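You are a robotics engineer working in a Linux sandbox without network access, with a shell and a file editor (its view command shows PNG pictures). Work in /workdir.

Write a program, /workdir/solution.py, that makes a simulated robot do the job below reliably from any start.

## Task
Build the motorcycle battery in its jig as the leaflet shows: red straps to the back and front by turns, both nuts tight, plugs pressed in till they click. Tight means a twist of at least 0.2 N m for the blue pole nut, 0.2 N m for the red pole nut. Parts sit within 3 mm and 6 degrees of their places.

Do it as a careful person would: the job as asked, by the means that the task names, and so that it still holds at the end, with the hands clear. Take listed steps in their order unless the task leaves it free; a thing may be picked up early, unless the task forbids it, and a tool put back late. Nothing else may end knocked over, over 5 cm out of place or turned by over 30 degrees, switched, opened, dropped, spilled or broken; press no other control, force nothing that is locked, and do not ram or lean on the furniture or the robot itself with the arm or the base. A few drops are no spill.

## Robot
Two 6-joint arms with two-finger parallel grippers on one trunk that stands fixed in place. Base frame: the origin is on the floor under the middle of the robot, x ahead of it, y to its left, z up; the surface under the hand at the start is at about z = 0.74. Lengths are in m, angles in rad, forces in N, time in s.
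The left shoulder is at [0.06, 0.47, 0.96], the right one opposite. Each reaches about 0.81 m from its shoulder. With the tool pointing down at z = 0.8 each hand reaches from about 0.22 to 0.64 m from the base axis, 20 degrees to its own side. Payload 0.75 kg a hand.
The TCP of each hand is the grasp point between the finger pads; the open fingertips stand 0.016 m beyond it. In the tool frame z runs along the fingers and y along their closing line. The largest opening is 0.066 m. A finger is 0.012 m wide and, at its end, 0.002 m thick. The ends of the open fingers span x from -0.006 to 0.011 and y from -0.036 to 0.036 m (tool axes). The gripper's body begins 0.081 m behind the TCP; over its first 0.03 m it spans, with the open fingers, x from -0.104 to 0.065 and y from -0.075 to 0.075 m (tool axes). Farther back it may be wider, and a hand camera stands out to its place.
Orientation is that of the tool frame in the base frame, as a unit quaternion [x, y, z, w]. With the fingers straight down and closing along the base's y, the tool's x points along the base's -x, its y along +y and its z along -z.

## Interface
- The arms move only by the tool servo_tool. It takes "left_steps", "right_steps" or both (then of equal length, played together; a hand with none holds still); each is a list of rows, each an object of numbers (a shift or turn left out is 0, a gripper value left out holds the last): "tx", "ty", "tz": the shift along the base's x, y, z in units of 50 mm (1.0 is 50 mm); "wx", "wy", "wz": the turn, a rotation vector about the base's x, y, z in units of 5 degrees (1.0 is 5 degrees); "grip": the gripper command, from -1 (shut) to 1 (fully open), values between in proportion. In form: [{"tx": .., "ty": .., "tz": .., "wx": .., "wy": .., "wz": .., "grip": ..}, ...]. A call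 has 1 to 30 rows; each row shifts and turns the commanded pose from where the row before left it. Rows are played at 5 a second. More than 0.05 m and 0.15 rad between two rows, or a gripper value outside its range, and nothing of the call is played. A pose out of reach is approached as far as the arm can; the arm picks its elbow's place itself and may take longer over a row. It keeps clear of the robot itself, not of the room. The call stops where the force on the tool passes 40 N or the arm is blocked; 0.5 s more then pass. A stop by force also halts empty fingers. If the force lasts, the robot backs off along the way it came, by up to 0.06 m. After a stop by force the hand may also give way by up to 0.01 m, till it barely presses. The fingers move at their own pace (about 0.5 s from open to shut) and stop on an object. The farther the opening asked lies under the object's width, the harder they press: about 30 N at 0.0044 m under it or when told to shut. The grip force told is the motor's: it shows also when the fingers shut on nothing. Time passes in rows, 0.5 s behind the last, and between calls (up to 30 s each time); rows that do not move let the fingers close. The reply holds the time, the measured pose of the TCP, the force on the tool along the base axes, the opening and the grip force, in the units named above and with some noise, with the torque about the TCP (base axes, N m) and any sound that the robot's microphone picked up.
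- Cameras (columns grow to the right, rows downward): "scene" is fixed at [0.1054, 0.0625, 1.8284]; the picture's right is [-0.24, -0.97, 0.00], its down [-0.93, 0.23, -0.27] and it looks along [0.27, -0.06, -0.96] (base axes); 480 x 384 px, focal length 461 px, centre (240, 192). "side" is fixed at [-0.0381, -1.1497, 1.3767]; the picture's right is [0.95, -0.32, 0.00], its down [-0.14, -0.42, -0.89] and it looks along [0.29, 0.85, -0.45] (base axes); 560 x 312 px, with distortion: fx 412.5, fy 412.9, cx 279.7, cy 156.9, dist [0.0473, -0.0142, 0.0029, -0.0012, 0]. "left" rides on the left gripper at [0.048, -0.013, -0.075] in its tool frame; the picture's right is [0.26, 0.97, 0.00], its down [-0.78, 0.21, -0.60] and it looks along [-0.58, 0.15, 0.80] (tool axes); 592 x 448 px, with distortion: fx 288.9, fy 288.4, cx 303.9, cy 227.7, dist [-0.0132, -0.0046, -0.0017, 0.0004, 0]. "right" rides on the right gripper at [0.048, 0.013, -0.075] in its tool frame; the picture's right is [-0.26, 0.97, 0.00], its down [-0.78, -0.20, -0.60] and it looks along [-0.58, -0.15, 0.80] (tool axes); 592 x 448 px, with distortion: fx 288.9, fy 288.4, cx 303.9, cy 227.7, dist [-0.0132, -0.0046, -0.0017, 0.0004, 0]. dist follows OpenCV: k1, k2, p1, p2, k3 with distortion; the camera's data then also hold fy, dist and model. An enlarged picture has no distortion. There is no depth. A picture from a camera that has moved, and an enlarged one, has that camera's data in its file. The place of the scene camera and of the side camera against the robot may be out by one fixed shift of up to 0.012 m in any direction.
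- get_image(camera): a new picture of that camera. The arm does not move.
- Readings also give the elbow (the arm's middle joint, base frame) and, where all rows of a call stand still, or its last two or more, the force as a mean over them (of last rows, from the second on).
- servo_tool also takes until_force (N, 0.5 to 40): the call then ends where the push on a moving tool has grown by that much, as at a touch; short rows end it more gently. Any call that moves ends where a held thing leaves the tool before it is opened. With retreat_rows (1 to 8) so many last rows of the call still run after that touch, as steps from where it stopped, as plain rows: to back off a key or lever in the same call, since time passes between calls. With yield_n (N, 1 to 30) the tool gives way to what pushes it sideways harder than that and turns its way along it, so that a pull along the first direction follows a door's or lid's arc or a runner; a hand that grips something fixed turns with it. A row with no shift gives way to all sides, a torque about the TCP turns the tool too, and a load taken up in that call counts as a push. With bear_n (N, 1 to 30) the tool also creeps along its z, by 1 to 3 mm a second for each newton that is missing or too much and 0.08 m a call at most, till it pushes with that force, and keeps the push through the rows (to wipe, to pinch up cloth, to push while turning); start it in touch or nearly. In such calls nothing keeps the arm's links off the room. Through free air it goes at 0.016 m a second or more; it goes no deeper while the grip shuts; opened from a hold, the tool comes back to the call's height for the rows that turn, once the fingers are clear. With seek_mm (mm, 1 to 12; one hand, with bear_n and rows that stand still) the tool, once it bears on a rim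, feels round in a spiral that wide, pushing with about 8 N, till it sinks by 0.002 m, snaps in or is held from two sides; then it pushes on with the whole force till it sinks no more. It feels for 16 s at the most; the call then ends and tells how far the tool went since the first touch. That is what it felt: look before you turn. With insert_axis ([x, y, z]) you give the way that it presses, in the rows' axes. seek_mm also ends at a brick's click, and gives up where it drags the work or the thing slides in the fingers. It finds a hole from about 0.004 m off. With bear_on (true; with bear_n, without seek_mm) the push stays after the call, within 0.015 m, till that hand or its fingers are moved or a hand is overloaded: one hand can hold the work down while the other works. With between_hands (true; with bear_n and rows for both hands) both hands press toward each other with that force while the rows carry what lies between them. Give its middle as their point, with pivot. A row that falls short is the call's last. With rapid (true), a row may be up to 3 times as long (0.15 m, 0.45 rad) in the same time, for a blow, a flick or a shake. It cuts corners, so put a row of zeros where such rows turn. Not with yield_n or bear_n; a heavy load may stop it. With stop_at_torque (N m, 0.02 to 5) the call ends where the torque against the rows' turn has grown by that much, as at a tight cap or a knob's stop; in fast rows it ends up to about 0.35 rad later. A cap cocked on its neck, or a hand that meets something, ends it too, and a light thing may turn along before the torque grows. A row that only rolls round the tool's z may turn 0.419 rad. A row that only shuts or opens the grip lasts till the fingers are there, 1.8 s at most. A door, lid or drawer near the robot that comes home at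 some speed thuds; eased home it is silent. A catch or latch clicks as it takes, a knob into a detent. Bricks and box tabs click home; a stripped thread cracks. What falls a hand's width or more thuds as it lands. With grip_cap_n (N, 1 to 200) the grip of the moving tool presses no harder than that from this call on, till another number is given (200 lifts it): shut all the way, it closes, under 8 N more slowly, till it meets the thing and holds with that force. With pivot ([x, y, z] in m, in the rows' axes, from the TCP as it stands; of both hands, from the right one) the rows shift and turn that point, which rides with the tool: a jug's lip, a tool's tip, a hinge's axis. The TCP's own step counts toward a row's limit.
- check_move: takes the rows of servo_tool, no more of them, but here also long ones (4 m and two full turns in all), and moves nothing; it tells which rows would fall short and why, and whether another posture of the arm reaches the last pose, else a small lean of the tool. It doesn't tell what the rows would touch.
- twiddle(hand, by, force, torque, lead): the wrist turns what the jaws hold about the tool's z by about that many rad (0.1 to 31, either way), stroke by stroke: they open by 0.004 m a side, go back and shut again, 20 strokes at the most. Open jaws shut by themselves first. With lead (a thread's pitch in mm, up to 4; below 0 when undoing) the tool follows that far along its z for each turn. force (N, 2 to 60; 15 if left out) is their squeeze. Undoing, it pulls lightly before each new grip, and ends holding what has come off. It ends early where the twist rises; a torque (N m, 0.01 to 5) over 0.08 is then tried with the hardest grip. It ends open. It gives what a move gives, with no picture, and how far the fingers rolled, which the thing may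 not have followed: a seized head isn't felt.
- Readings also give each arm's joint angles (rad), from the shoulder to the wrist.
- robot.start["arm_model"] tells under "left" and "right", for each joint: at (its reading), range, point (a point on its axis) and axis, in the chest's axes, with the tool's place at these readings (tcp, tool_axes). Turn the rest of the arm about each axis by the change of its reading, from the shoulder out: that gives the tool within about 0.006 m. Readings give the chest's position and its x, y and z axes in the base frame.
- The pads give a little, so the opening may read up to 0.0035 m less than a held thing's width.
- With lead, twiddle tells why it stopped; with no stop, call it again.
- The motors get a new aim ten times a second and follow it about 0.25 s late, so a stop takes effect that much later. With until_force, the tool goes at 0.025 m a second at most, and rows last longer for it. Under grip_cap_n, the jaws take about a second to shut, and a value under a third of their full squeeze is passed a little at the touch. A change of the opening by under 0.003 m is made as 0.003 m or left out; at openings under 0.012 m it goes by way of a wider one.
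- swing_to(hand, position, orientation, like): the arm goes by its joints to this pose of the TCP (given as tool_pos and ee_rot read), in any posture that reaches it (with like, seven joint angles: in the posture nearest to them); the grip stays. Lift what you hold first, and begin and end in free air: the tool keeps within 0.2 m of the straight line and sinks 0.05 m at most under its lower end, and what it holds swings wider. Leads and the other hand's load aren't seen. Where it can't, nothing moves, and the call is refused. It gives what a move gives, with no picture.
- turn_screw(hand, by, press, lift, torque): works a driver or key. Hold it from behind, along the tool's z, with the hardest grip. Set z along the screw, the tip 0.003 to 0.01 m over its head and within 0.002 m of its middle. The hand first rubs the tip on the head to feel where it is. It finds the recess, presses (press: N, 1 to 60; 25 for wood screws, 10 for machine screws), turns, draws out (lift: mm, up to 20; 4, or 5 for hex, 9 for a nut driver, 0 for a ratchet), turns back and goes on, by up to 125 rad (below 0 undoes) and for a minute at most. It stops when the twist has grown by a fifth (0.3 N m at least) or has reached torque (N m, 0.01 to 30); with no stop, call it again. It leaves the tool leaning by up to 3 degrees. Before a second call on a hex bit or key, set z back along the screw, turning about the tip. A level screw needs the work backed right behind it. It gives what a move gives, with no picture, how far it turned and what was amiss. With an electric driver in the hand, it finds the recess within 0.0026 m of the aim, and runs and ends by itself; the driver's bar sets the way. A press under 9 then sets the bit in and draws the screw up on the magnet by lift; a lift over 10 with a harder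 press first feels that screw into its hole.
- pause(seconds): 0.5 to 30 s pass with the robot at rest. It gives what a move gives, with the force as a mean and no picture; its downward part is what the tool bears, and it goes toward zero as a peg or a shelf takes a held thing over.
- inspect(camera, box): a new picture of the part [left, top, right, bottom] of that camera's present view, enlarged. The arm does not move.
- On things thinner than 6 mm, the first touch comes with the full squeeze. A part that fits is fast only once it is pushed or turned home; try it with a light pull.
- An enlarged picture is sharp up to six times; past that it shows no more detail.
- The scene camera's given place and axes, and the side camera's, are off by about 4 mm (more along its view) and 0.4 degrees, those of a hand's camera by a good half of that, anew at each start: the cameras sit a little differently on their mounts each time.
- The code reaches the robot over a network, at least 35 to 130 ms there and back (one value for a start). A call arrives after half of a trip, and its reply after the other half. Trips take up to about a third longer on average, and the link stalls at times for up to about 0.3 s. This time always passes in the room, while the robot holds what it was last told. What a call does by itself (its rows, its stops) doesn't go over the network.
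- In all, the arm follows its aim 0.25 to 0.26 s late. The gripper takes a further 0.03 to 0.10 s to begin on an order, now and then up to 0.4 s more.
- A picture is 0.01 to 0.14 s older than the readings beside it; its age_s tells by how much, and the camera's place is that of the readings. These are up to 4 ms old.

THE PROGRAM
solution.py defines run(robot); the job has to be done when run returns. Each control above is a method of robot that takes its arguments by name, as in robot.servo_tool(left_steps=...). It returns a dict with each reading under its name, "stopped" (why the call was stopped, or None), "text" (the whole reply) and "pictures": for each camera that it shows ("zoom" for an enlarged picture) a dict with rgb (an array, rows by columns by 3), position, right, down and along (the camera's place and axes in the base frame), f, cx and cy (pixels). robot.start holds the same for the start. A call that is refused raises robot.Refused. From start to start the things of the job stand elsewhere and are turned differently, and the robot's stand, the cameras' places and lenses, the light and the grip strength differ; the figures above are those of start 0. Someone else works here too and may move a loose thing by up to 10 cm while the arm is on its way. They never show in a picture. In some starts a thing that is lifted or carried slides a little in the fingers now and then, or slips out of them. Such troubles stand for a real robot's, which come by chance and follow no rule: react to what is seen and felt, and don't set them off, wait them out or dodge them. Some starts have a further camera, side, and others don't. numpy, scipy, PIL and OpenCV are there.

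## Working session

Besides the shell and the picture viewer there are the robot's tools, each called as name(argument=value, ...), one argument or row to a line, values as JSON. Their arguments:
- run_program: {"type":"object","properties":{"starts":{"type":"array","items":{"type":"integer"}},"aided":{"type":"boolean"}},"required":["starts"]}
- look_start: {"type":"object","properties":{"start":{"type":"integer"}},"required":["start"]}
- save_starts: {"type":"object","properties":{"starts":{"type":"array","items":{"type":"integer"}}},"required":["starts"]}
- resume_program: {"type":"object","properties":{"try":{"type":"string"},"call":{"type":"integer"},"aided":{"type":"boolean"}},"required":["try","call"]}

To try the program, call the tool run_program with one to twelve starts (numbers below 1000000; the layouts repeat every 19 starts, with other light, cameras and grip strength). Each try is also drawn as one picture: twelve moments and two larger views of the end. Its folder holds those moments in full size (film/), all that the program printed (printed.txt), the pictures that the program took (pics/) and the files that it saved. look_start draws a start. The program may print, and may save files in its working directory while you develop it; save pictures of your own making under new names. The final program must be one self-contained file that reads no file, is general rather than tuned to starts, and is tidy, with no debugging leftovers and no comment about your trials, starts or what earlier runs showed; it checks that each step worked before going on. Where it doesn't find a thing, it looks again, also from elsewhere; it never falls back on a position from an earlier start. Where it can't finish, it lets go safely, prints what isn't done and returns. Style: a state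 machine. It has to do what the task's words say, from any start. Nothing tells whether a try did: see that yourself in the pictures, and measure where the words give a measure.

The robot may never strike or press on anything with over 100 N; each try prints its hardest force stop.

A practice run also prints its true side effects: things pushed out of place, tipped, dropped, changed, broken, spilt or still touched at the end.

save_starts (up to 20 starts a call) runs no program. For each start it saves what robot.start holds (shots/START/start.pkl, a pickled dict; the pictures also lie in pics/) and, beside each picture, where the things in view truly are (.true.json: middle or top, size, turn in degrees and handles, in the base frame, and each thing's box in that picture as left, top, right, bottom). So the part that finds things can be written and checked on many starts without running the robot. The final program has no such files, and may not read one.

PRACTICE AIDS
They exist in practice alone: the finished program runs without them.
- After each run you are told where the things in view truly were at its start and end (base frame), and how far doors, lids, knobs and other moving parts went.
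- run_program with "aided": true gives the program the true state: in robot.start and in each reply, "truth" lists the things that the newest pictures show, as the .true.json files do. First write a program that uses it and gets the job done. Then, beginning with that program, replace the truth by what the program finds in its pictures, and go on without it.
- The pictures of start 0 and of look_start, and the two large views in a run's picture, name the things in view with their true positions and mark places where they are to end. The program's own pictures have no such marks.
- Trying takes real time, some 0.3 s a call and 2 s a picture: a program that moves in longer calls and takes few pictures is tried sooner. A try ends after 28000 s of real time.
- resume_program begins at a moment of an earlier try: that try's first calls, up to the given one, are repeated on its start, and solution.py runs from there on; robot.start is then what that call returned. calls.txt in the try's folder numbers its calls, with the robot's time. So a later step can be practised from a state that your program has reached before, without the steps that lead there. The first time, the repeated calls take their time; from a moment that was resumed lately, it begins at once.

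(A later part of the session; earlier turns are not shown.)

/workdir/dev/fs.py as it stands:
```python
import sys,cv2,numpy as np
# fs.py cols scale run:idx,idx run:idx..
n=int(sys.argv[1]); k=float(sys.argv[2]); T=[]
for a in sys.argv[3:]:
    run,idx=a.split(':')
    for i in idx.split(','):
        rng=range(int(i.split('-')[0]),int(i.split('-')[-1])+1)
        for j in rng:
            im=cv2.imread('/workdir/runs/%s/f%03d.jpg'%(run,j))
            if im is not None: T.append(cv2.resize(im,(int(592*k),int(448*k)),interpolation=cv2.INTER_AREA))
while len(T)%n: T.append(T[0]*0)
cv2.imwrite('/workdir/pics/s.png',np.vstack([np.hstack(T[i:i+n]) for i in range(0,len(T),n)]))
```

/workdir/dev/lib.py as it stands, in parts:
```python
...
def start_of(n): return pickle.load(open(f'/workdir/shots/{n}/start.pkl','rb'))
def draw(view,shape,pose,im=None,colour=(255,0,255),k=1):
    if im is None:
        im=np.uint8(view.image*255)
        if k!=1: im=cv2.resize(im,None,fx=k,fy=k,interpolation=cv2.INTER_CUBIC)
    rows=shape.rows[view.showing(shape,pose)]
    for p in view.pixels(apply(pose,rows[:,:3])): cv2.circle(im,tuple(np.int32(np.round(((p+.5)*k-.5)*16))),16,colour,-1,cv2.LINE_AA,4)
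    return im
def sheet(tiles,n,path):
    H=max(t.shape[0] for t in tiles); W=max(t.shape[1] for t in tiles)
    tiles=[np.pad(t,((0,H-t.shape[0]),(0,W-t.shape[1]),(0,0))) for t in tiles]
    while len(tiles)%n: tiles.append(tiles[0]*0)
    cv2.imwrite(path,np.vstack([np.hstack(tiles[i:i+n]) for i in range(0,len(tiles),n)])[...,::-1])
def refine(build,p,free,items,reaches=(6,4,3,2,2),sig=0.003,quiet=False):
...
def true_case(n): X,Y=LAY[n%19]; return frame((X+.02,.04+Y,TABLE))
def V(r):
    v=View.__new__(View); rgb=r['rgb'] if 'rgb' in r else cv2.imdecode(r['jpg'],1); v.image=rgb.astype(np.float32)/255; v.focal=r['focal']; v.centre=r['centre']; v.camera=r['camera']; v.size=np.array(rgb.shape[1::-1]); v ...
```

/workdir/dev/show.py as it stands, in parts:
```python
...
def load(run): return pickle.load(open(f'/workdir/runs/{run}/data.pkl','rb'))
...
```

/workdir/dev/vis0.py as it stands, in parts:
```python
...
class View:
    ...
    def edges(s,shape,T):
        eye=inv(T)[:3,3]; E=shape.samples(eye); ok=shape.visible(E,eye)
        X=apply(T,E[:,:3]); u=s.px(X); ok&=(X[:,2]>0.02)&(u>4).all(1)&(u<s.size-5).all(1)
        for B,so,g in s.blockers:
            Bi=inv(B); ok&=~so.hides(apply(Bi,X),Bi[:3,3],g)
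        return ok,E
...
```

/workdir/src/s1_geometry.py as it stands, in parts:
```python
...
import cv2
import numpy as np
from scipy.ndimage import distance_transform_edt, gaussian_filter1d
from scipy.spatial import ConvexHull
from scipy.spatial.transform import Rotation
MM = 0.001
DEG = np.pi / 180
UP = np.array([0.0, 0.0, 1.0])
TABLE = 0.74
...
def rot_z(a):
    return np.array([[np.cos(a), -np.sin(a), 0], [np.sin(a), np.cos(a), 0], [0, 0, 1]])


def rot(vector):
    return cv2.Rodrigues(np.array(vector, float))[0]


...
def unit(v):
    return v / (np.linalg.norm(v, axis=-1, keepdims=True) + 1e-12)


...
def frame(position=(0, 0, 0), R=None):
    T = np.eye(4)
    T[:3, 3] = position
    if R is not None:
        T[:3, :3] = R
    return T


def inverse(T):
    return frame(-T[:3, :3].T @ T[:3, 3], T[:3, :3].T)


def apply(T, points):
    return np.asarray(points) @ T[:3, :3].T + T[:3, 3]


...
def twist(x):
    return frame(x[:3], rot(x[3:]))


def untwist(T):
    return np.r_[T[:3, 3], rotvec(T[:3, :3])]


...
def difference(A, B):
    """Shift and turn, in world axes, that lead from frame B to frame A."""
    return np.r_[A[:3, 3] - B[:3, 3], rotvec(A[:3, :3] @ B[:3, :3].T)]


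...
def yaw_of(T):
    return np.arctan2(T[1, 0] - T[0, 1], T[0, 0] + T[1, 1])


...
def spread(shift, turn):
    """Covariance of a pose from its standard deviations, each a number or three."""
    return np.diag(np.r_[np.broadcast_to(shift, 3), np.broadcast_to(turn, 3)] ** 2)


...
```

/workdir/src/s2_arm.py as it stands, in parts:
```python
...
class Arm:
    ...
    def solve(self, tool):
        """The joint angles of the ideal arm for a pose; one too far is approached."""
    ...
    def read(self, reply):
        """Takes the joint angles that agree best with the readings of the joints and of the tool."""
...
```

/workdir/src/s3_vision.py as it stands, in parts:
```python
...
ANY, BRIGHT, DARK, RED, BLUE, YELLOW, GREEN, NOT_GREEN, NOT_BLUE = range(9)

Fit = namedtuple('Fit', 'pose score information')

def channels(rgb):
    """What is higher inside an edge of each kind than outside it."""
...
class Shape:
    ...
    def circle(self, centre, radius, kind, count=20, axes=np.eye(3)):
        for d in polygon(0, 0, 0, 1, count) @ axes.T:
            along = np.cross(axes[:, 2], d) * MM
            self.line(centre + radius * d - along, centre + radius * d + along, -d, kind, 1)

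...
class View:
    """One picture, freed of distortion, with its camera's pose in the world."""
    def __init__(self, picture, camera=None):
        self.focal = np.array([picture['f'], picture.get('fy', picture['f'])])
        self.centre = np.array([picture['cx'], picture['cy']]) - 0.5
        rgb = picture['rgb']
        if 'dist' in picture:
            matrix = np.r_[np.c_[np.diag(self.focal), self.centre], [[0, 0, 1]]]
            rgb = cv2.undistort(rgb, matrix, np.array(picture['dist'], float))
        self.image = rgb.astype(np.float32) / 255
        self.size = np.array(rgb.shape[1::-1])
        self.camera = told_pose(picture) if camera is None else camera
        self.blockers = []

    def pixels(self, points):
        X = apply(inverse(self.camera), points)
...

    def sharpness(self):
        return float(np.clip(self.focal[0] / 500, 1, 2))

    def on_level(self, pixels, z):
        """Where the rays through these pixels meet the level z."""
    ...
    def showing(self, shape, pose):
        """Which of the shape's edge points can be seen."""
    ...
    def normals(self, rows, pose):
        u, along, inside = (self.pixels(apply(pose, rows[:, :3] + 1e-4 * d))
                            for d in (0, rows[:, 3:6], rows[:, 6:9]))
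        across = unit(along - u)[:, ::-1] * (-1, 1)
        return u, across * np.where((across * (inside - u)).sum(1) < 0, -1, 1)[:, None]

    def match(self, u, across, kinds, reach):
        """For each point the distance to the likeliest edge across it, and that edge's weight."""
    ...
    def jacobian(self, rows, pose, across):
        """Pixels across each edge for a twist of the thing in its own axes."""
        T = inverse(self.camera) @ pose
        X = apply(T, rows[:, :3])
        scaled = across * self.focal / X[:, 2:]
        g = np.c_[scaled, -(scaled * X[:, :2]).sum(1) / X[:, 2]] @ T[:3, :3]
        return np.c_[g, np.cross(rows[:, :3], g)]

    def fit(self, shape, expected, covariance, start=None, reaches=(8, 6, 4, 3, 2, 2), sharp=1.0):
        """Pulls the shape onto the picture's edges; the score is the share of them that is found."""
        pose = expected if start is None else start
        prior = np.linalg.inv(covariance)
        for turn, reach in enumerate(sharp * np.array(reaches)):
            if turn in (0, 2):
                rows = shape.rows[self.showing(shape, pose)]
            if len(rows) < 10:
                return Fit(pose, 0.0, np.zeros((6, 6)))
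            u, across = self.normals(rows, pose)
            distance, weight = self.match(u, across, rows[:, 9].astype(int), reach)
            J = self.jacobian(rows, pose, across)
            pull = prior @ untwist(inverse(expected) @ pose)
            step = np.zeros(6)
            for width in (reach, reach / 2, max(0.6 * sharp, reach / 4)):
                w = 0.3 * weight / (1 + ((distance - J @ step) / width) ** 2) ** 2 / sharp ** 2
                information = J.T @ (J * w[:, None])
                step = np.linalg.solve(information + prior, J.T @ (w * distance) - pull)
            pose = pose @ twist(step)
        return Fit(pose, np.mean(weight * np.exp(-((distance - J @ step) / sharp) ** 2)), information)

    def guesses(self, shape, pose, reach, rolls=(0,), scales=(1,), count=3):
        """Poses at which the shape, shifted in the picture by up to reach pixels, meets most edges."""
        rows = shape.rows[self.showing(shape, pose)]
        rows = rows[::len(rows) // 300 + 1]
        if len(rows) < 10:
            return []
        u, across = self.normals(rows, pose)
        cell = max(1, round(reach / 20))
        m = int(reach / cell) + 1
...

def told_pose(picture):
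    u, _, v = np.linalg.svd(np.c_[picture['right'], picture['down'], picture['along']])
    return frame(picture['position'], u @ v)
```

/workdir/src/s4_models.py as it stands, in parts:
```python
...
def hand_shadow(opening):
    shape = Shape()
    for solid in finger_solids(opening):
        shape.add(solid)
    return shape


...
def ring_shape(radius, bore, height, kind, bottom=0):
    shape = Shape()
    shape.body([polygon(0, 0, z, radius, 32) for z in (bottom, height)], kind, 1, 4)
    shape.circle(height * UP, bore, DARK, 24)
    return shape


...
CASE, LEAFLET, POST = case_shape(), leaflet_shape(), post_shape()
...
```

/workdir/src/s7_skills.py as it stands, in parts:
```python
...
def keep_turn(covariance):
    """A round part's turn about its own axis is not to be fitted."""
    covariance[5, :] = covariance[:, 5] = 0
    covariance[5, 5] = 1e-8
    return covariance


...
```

View /workdir/pics/s.png

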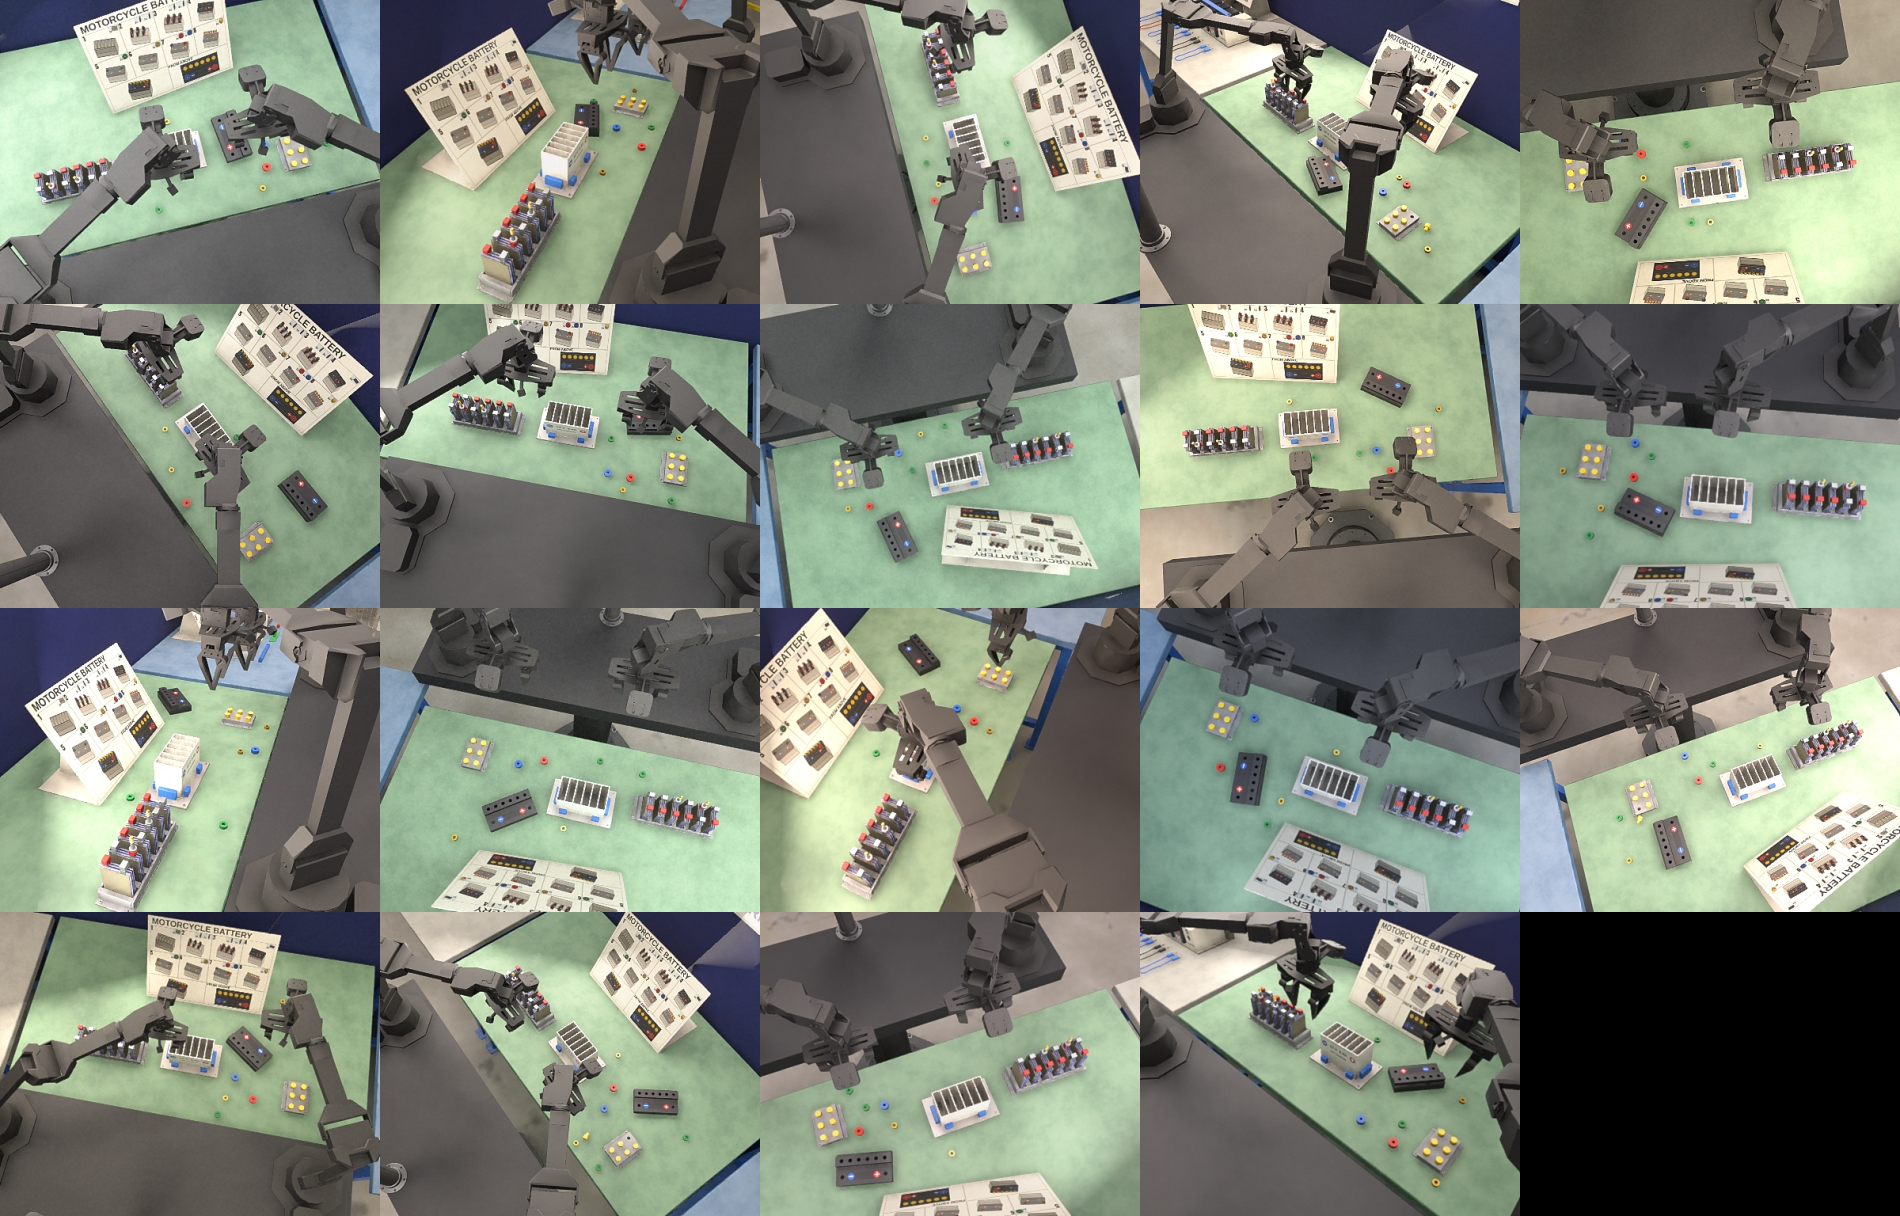

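```bash
cd /workdir; cp -r src src_old1; python3 - <<'EOF'
import re
p='src/s3_vision.py'; s=open(p).read()
a=s.index("    def guesses(self"); b=s.index("def told_pose")
s=s[:a]+'''    def slopes(self, cell):
        """For each pixel of a picture made smaller, the slopes of each channel in a window around it."""
        small = channels(cv2.GaussianBlur(self.image, (0, 0), max(1.0, 0.7 * cell))[::cell, ::cell])
        return [np.pad(g.transpose(2, 0, 1), ((0, 0), (PAD, PAD), (PAD, PAD))) for g in np.gradient(small, axis=(0, 1))]

    def guesses(self, shape, pose, reach, rolls, scales):
        """The merits and poses at which the shape, shifted in the picture by up to reach pixels, meets most edges."""
        rows = shape.rows[self.showing(shape, pose)]
        count = len(rows)
        if count < 10:
            return []
        rows = rows[::count // 300 + 1]
        kinds = rows[:, 9].astype(int)
        u, across = self.normals(rows, pose)
        cell = max(1, round(reach / 16))
        m = int(reach / cell) + 1
        down, right = (sliding_window_view(g, (2 * m + 1,) * 2, (1, 2)) for g in self.slopes(cell))
        middle = u.mean(0)
        X = apply(inverse(self.camera) @ pose, rows[:, :3].mean(0))
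        found = []
        for roll, scale in itertools.product(rolls, scales):
            R = rot_z(roll)[:2, :2]
            x, y = np.round(((u - middle) @ R.T * scale + middle) / cell).astype(int).T + PAD - m
            nx, ny = np.float32(R @ across.T)[..., None, None]
            slope = nx * right[kinds, y, x] + ny * down[kinds, y, x]
            slope[kinds == ANY] = np.abs(slope[kinds == ANY])
            merit = (np.clip(slope, -0.01, 0.03).mean(0) - 0.004) * np.sqrt(count)
            peaks = np.argwhere(merit == cv2.dilate(merit, np.ones((5, 5))))
            for y, x in sorted(peaks, key=lambda peak: -merit[tuple(peak)])[:3]:
                ray = unit(np.r_[X[:2] / X[2] + cell * np.array([x - m, y - m]) / self.focal, 1])
                change = frame(R=rot(np.cross(unit(X), ray))) @ frame(X * (1 / scale - 1), rot(unit(X) * roll))
                found.append((merit[y, x], self.camera @ change @ inverse(self.camera) @ pose))
        return found

    def search(self, shape, poses, covariance, reach, rolls=(0,), scales=(1,), count=3):
        """The best fit within reach, in metres, of any of some poses."""
        guesses = [(merit, pose, start) for pose in poses for merit, start in
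                   self.guesses(shape, pose, reach * self.scale(apply(pose, shape.rows[:, :3].mean(0))), rolls, scales)]
        starts = [guess[1:] for guess in sorted(guesses, key=lambda guess: -guess[0])[:count]]
        return max((self.fit(shape, pose, covariance, start) for pose, start in starts + [(poses[0], poses[0])]),
                   key=lambda fit: fit.evidence)

    def patches(self, colour, size):
        """The middles of patches of a colour that are about so many pixels across, the clearest first."""
        r, g, b = np.moveaxis(self.image, -1, 0)
        tint = {RED: r - np.maximum(g, b) - np.maximum(g - b, 0), GREEN: g - np.maximum(r, b),
                BLUE: b - np.maximum(r, g), YELLOW: np.minimum(r, g) - b - np.abs(r - g) / 2}[colour] / (r + g + b + 0.2)
        near = cv2.GaussianBlur(tint, (0, 0), size / 4)
        merit = np.minimum(near, near - cv2.GaussianBlur(tint, (0, 0), size))
        peaks = np.argwhere((merit == cv2.dilate(merit, np.ones((int(size) | 1,) * 2))) & (merit > 0.02))
        return [peak[::-1] for peak in sorted(peaks, key=lambda peak: -merit[tuple(peak)])]


'''+s[b:]
s=s.replace("Fit = namedtuple('Fit', 'pose score information')","PAD = 80\n\n# score: the share of a shape's edges that is found; evidence also grows with their number.\nFit = namedtuple('Fit', 'pose score evidence information')")
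s=s.replace("        self.blockers = []\n","        self.blockers = []\n        self.slopes = functools.cache(self.slopes)\n")
s=s.replace('''    def sharpness(self):
        return float(np.clip(self.focal[0] / 500, 1, 2))

''','')
a=s.index("    def fit(self"); b=s.index("    def slopes(self")
s=s[:a]+'''    def fit(self, shape, expected, covariance, pose):
        """Pulls the shape onto the picture's edges, beginning at a pose."""
        blur = float(np.clip(self.scale(pose[:3, 3]) / 4000, 1, 2))
        prior = np.linalg.inv(covariance)
        for turn, reach in enumerate(blur * np.array([8, 6, 4, 3, 2, 2])):
            if turn in (0, 2):
                rows = shape.rows[self.showing(shape, pose)]
            if len(rows) < 10:
                return Fit(expected, 0.0, -np.inf, np.zeros((6, 6)))
            u, across = self.normals(rows, pose)
            distance, weight = self.match(u, across, rows[:, 9].astype(int), reach)
            J = self.jacobian(rows, pose, across)
            pull = prior @ untwist(inverse(expected) @ pose)
            step = np.zeros(6)
            for width in (reach, reach / 2, max(0.6 * blur, reach / 4)):
                w = 0.3 * weight / (1 + ((distance - J @ step) / width) ** 2) ** 2 / blur ** 2
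                information = J.T @ (J * w[:, None])
                step = np.linalg.solve(information + prior, J.T @ (w * distance) - pull)
            pose = pose @ twist(step)
        hits = weight * np.exp(-((distance - J @ step) / blur) ** 2)
        return Fit(pose, hits.mean(), (hits - 0.3).sum(), information)

'''+s[b:]
s=s.replace('"""For each pixel of a picture made smaller, the slopes of each channel in a window around it."""','"""The slopes of each channel, down and to the right, in the picture made so many times smaller."""')
open(p,'w').write(s)
p='src/s1_geometry.py'; s=open(p).read()
s=s.replace("import numpy as np\n","import numpy as np\nfrom numpy.lib.stride_tricks import sliding_window_view\n")
open(p,'w').write(s)
EOF
cat > dev/t.py <<'EOF'
exec(open('/workdir/dev/lib.py').read())
def level_poses(xs,ys,yaws): return [frame((x,y,TABLE),rot_z(a*DEG)) for x,y,a in itertools.product(xs,ys,yaws)]
tiles=[]
for n in range(19):
    s=start_of(n); v=View(s['pictures']['scene']); t=time.time()
    f=v.search(CASE,level_poses(np.arange(.35,.7,.08),np.arange(-.2,.33,.08),(-16,-8,0,8,16)),spread((.05,.05,.0005),(.002,.002,.1)),.05,count=8); t1=time.time()
    c=true_case(n); v.blockers=[(CASE,f.pose,0)]
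    g=v.search(LEAFLET,level_poses(c[0,3]+np.arange(.12,.3,.07),c[1,3]+np.arange(-.14,.15,.07),range(-24,25,3)),spread((.05,.05,.002),(.002,.01,.05)),.045,count=8)
    print(n,'%.2f %d'%(f.score,f.evidence),np.round(difference(f.pose,c)*1000),'%.1f'%(t1-t),'| %.2f %d'%(g.score,g.evidence),np.round((g.pose-c)[:3,3],3),round(yaw_of(g.pose)/DEG),'%.1f'%(time.time()-t1))
    v.blockers=[]; im=draw(v,LEAFLET,g.pose,draw(v,CASE,f.pose)); tiles.append(cv2.resize(im,(380,304),interpolation=cv2.INTER_AREA))
sheet(tiles,5,'pics/s.png')
EOF
python3 dev/t.py
```

```text
0 0.28 -12 [ 279. -118.   -0.    0.   -0.  162.] 1.0 | 0.78 59 [ 0.208 -0.049  0.001] 9 0.6
1 0.63 183 [ 7.  3.  0. -0. -0. 11.] 1.0 | 0.64 54 [ 0.173 -0.033  0.001] -5 0.7
2 0.40 58 [  0. -18.  -0.   0.  -0.   7.] 0.9 | 0.64 52 [ 0.229 -0.013 -0.002] 5 0.7
3 0.39 52 [15.  3. -0.  0. -0.  3.] 1.0 | 0.69 62 [ 0.253 -0.03   0.001] -1 0.6
4 0.63 171 [ 9.  1. -0. -0. -0. -5.] 1.1 | 0.88 46 [ 0.214 -0.022 -0.001] -4 0.6
5 0.50 115 [10.  4.  0.  0. -0. -3.] 1.0 | 0.79 63 [ 0.238  0.023 -0.   ] 8 0.6
6 0.63 186 [12.  4.  0.  0. -0. -0.] 0.9 | 0.59 28 [0.219 0.112 0.   ] 8 0.5
7 0.57 152 [-8. -3. -0. -0. -0.  3.] 0.9 | 0.92 99 [ 0.147  0.144 -0.   ] -17 0.7
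8 0.64 185 [  3. -13.  -0.   0.   0.  -1.] 0.9 | 0.94 69 [ 0.176  0.089 -0.001] -8 0.5
9 0.65 178 [ 0. 10.  0. -0. -0. -5.] 0.9 | 0.89 53 [ 0.179 -0.021  0.001] 5 0.6
10 0.56 143 [ 2.  3.  0. -0. -0.  1.] 0.9 | 0.67 59 [ 0.153 -0.048  0.   ] -1 0.6
11 0.66 183 [ -8. -11.   0.   0.  -0.  -0.] 0.8 | 0.96 68 [ 0.184 -0.063  0.   ] 4 0.5
12 0.23 -39 [-43. 273.  -0.  -0.   0.   3.] 0.8 | 0.74 51 [0.229 0.044 0.001] 0 0.5
13 0.57 152 [ 1. -7. -0. -0. -0. -5.] 0.9 | 0.89 64 [ 0.147  0.117 -0.   ] -1 0.5
14 0.60 153 [-9. 11.  0.  0. -0. -4.] 0.8 | 0.69 49 [ 0.185  0.074 -0.   ] 14 0.5
15 0.55 140 [ 5. -5.  0.  0.  0.  3.] 0.8 | 0.72 66 [ 0.2   -0.011  0.001] 0 0.5
16 0.52 120 [ 6. -1.  0.  0.  0. -9.] 0.7 | 0.70 60 [ 0.245  0.036 -0.   ] 0 0.6
17 0.59 155 [ 6.  4.  0.  0. -0.  0.] 0.9 | 0.98 52 [ 0.207 -0.064  0.   ] -12 0.5
18 0.60 164 [ 1. -4.  0. -0. -0. -0.] 1.0 | 0.53 36 [ 0.242 -0.01   0.   ] -4 0.6
```

View /workdir/pics/s.png

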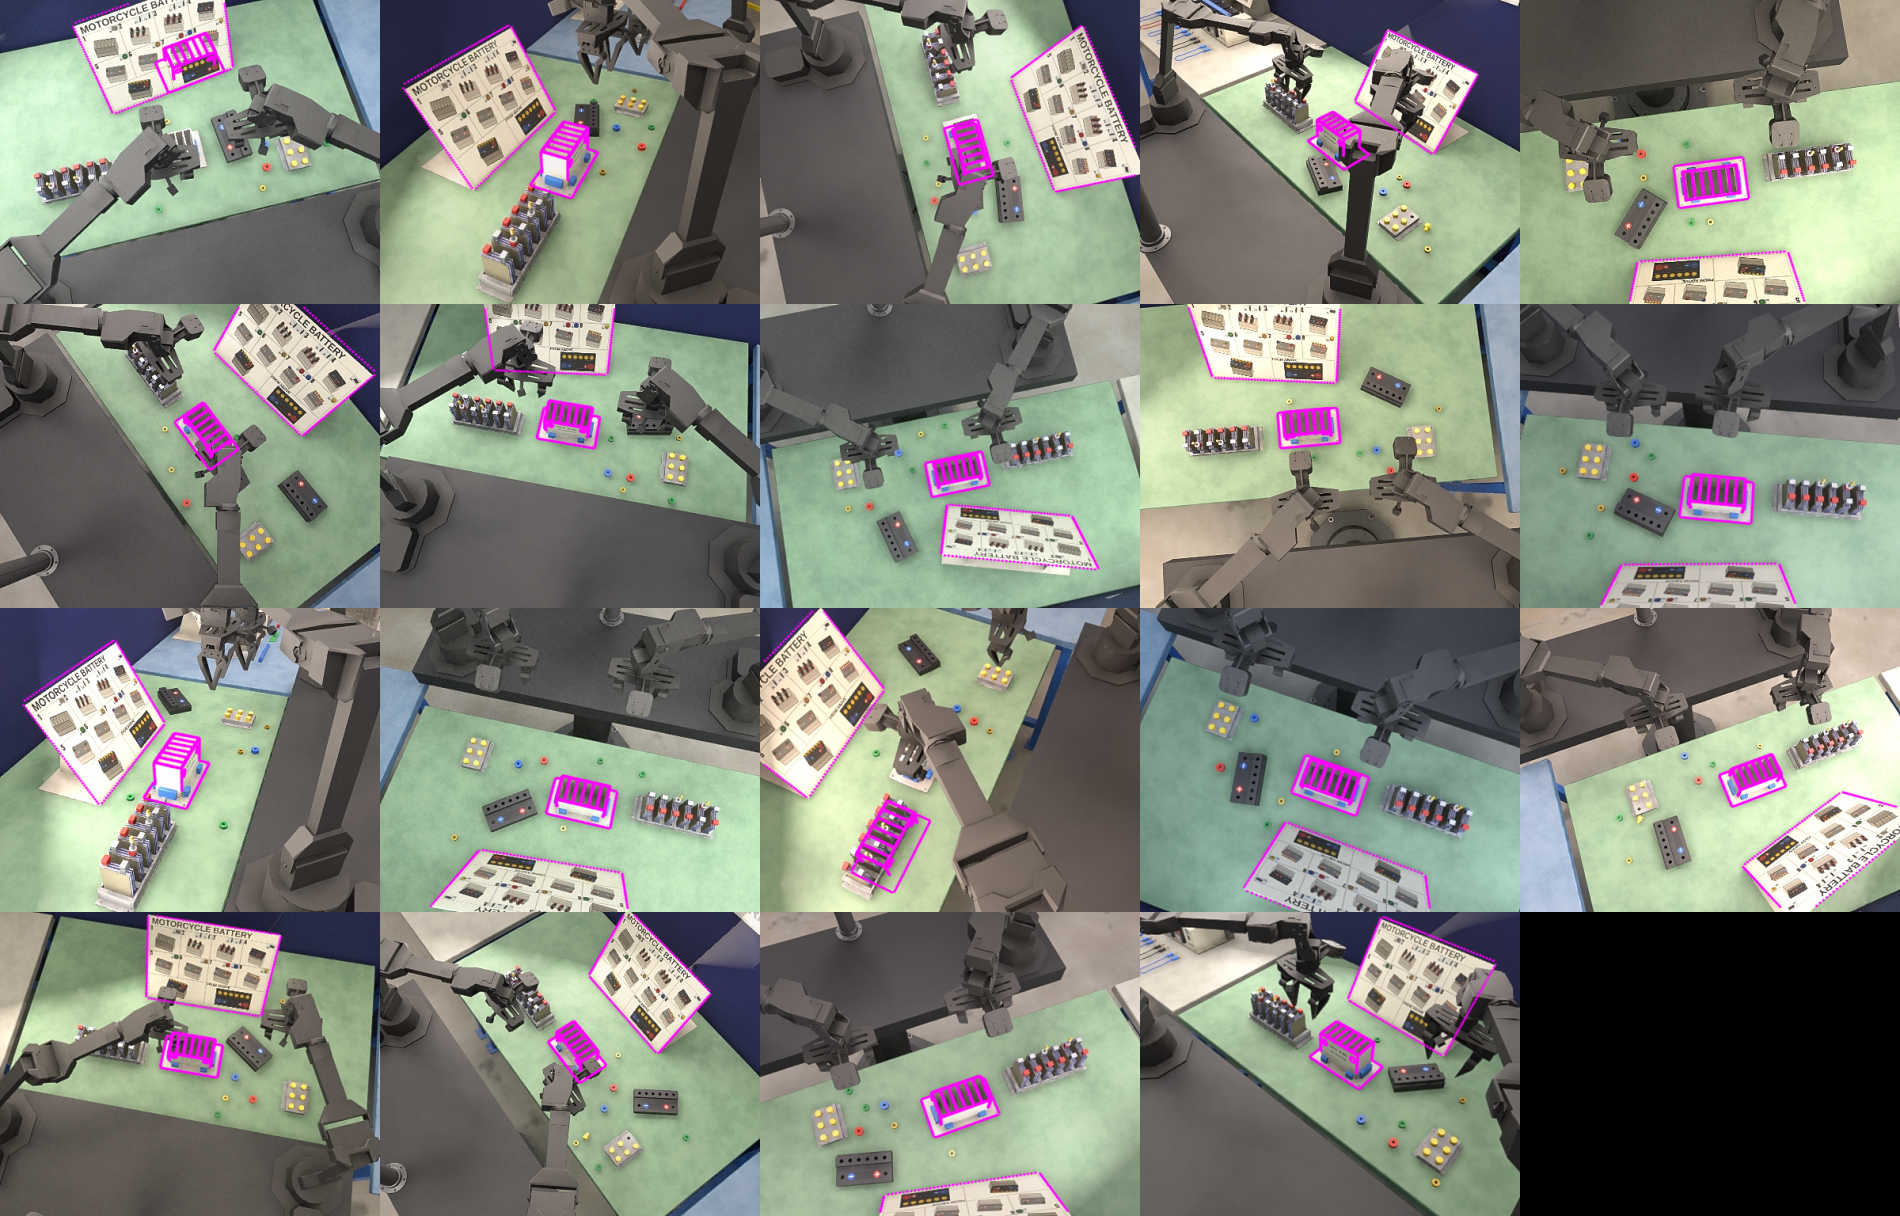

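```bash
cd /workdir; cat > dev/t.py <<'EOF'
exec(open('/workdir/dev/lib.py').read())
tiles=[]
for run in ('022_start1','023_start1','021_start1','020_start1'):
    D=pickle.load(open(f'runs/{run}/data.pkl','rb'))
    for r in D['rec']:
        print(run,r['tag'])
        if 'nut' in r['tag']: tiles.append(np.uint8(V(r).image*255))
sheet(tiles[:6],3,'pics/s.png')
EOF
python3 dev/t.py; ls runs/023_start1 runs/022_start1
```

```text
022_start1 001 locate red nut 0.46
022_start1 002 inspect_hold red nut 0.61
022_start1 003 fetch red nut 0.64
022_start1 007 locate red nut 0.41
021_start1 001 locate bush 0.75
021_start1 002 inspect_hold bush 0.73
021_start1 003 fetch bush 0.78
021_start1 004 inspect_hold bush 0.64
021_start1 005 inspect_hold bush 0.62
021_start1 006 locate bush 0.54
runs/022_start1:
calls.txt
ck0372.pkl
ck0375.pkl
ck0379.pkl
data.pkl
f001.jpg
f002.jpg
f003.jpg
f004.jpg
f005.jpg
f006.jpg
f007.jpg
film
film.png
log.txt
pics
printed.txt
solution.py

runs/023_start1:
calls.txt
ck0386.pkl
ck0403.pkl
data.pkl
f001.jpg
film
film.png
log.txt
pics
printed.txt
solution.pyTraceback (most recent call last):
  File "/workdir/dev/t.py", line 4, in <module>
    D=pickle.load(open(f'runs/{run}/data.pkl','rb'))
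                  ~~~~^^^^^^^^^^^^^^^^^^^^^^^^^^^^^
FileNotFoundError: [Errno 2] No such file or directory: 'runs/020_start1/data.pkl'
```

View /workdir/pics/s.png

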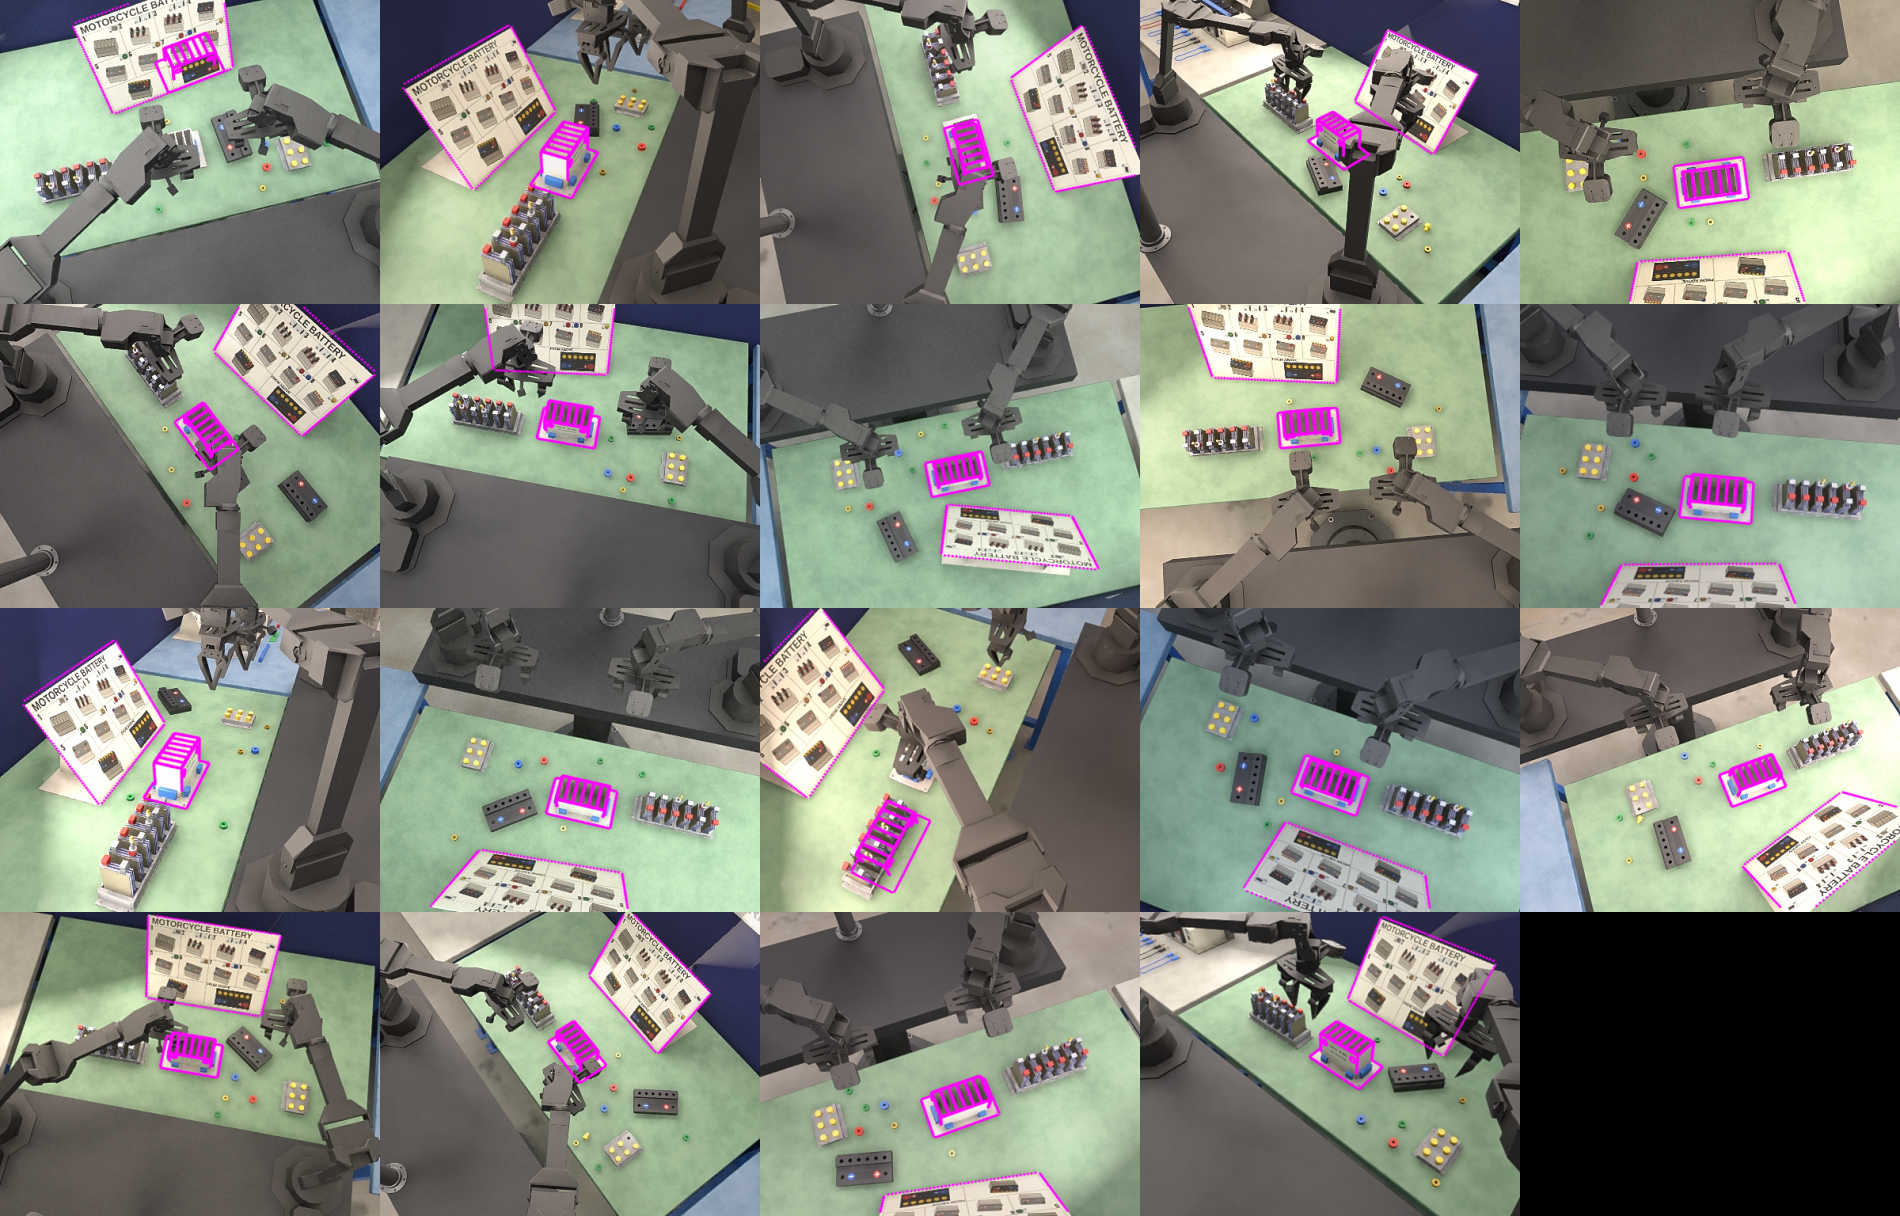

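```bash
cd /workdir; python3 dev/fs.py 3 0.8 022_start1:1-3 022_start1:7-7 023_start1:1-1 022_start1:4-4; ls -la pics/s.png
```

```text
-rw-r--r-- 1 agent agent 1296137 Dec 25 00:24 pics/s.png
```

View /workdir/pics/s.png

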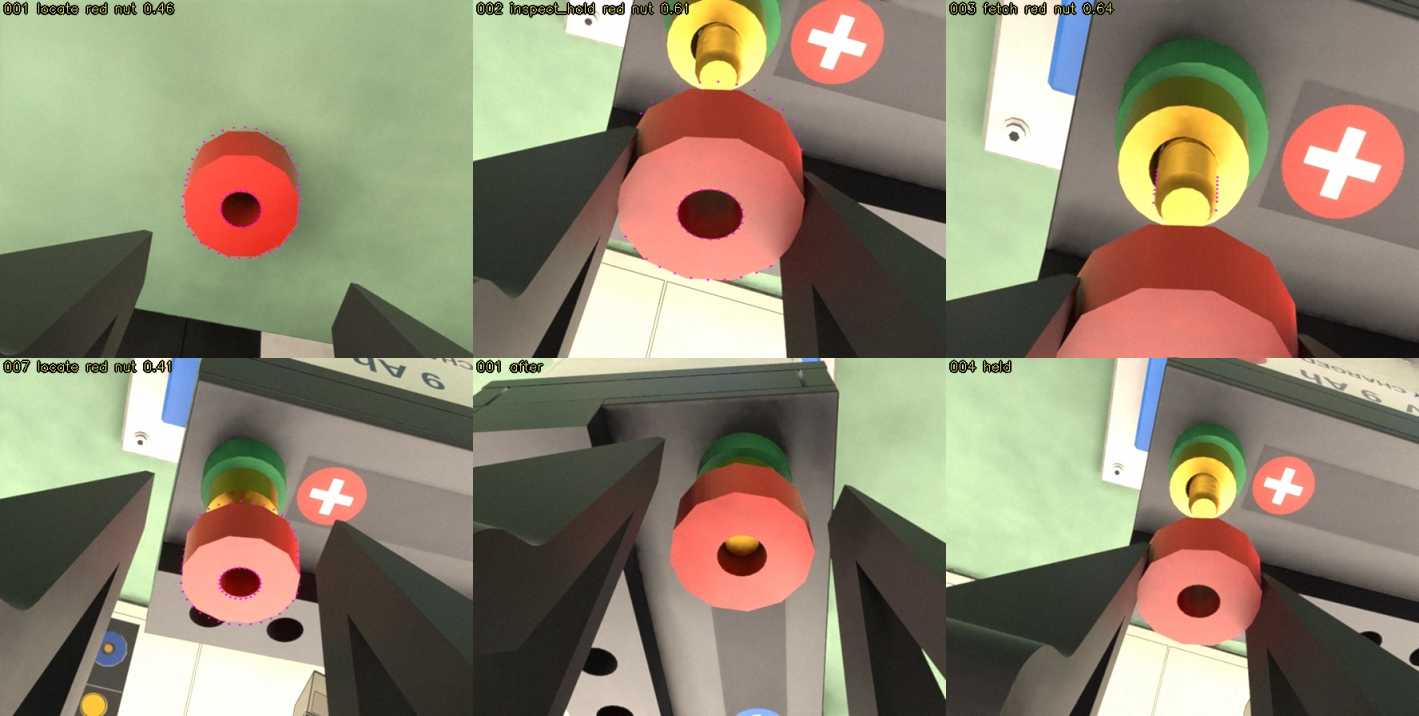

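```bash
cd /workdir; cat > dev/t.py <<'EOF'
exec(open('/workdir/dev/lib.py').read())
def items(run,key,sz=(.004,.004,.002)):
    out=[]
    for r in pickle.load(open(f'runs/{run}/data.pkl','rb'))['rec']:
        if key in r['tag'] and 'fetch' not in r['tag']:
            v=V(r); v.blockers=[(hand_shadow(r['opening']),r['tool'],1.2*MM)]
            out.append([v,r['pose'],r['expected'],keep_turn(spread(sz,.08 if 'hold' in r['tag'] else .01))])
    return out
def build(kind,H):
    def b(p):
        s=ring_shape(p['R'],p['bore'],H,kind,p['z0']); s.circle(H*UP,p['R'],ANY,32); return s
    return b
I=items('022_start1','nut'); refine(build(RED,.015),dict(R=.0118,bore=.0043,z0=.004),['bore','z0'],I); print([mm for mm in [np.round(difference(i[1],i[2])*1000,1) for i in I]])
refine(build(RED,.015),dict(R=.0118,bore=.0043,z0=.004),['bore','z0','R'],I)
I=items('021_start1','bush'); refine(build(YELLOW,.009),dict(R=.0085,bore=.0045,z0=.0),['bore','z0'],I); print([mm for mm in [np.round(difference(i[1],i[2])*1000,1) for i in I]])
EOF
python3 dev/t.py
```

```text
score 0.63 bore=4.06(0.04) z0=4.22(0.22)
[array([-0.6,  2.4,  1. ,  1.2, -2.4,  0. ]), array([-1.2, -0.4,  0.9, -1.8,  5.7,  0. ]), array([ 2.7, -1.2,  1.9,  2.3,  5. ,  0. ])]
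score 0.64 bore=4.11(0.06) z0=4.22(0.23) R=11.96(0.15)
score 0.72 bore=4.36(0.03) z0=0.15(0.11)
[array([ 1.5,  1.7,  1.8,  5.8,  1.5, -0. ]), array([-0.9, -1.5,  1.5,  5.4, -1.7,  0. ]), array([ -1. ,  -1.2,   1.2, -28.5,  19.3,  -0.1]), array([ -1. ,  -1.3,   1.2, -26.9,  13.9,   0. ]), array([-0.7, -0.7,  1.5,  2.5, -3.2,  0. ])]
```

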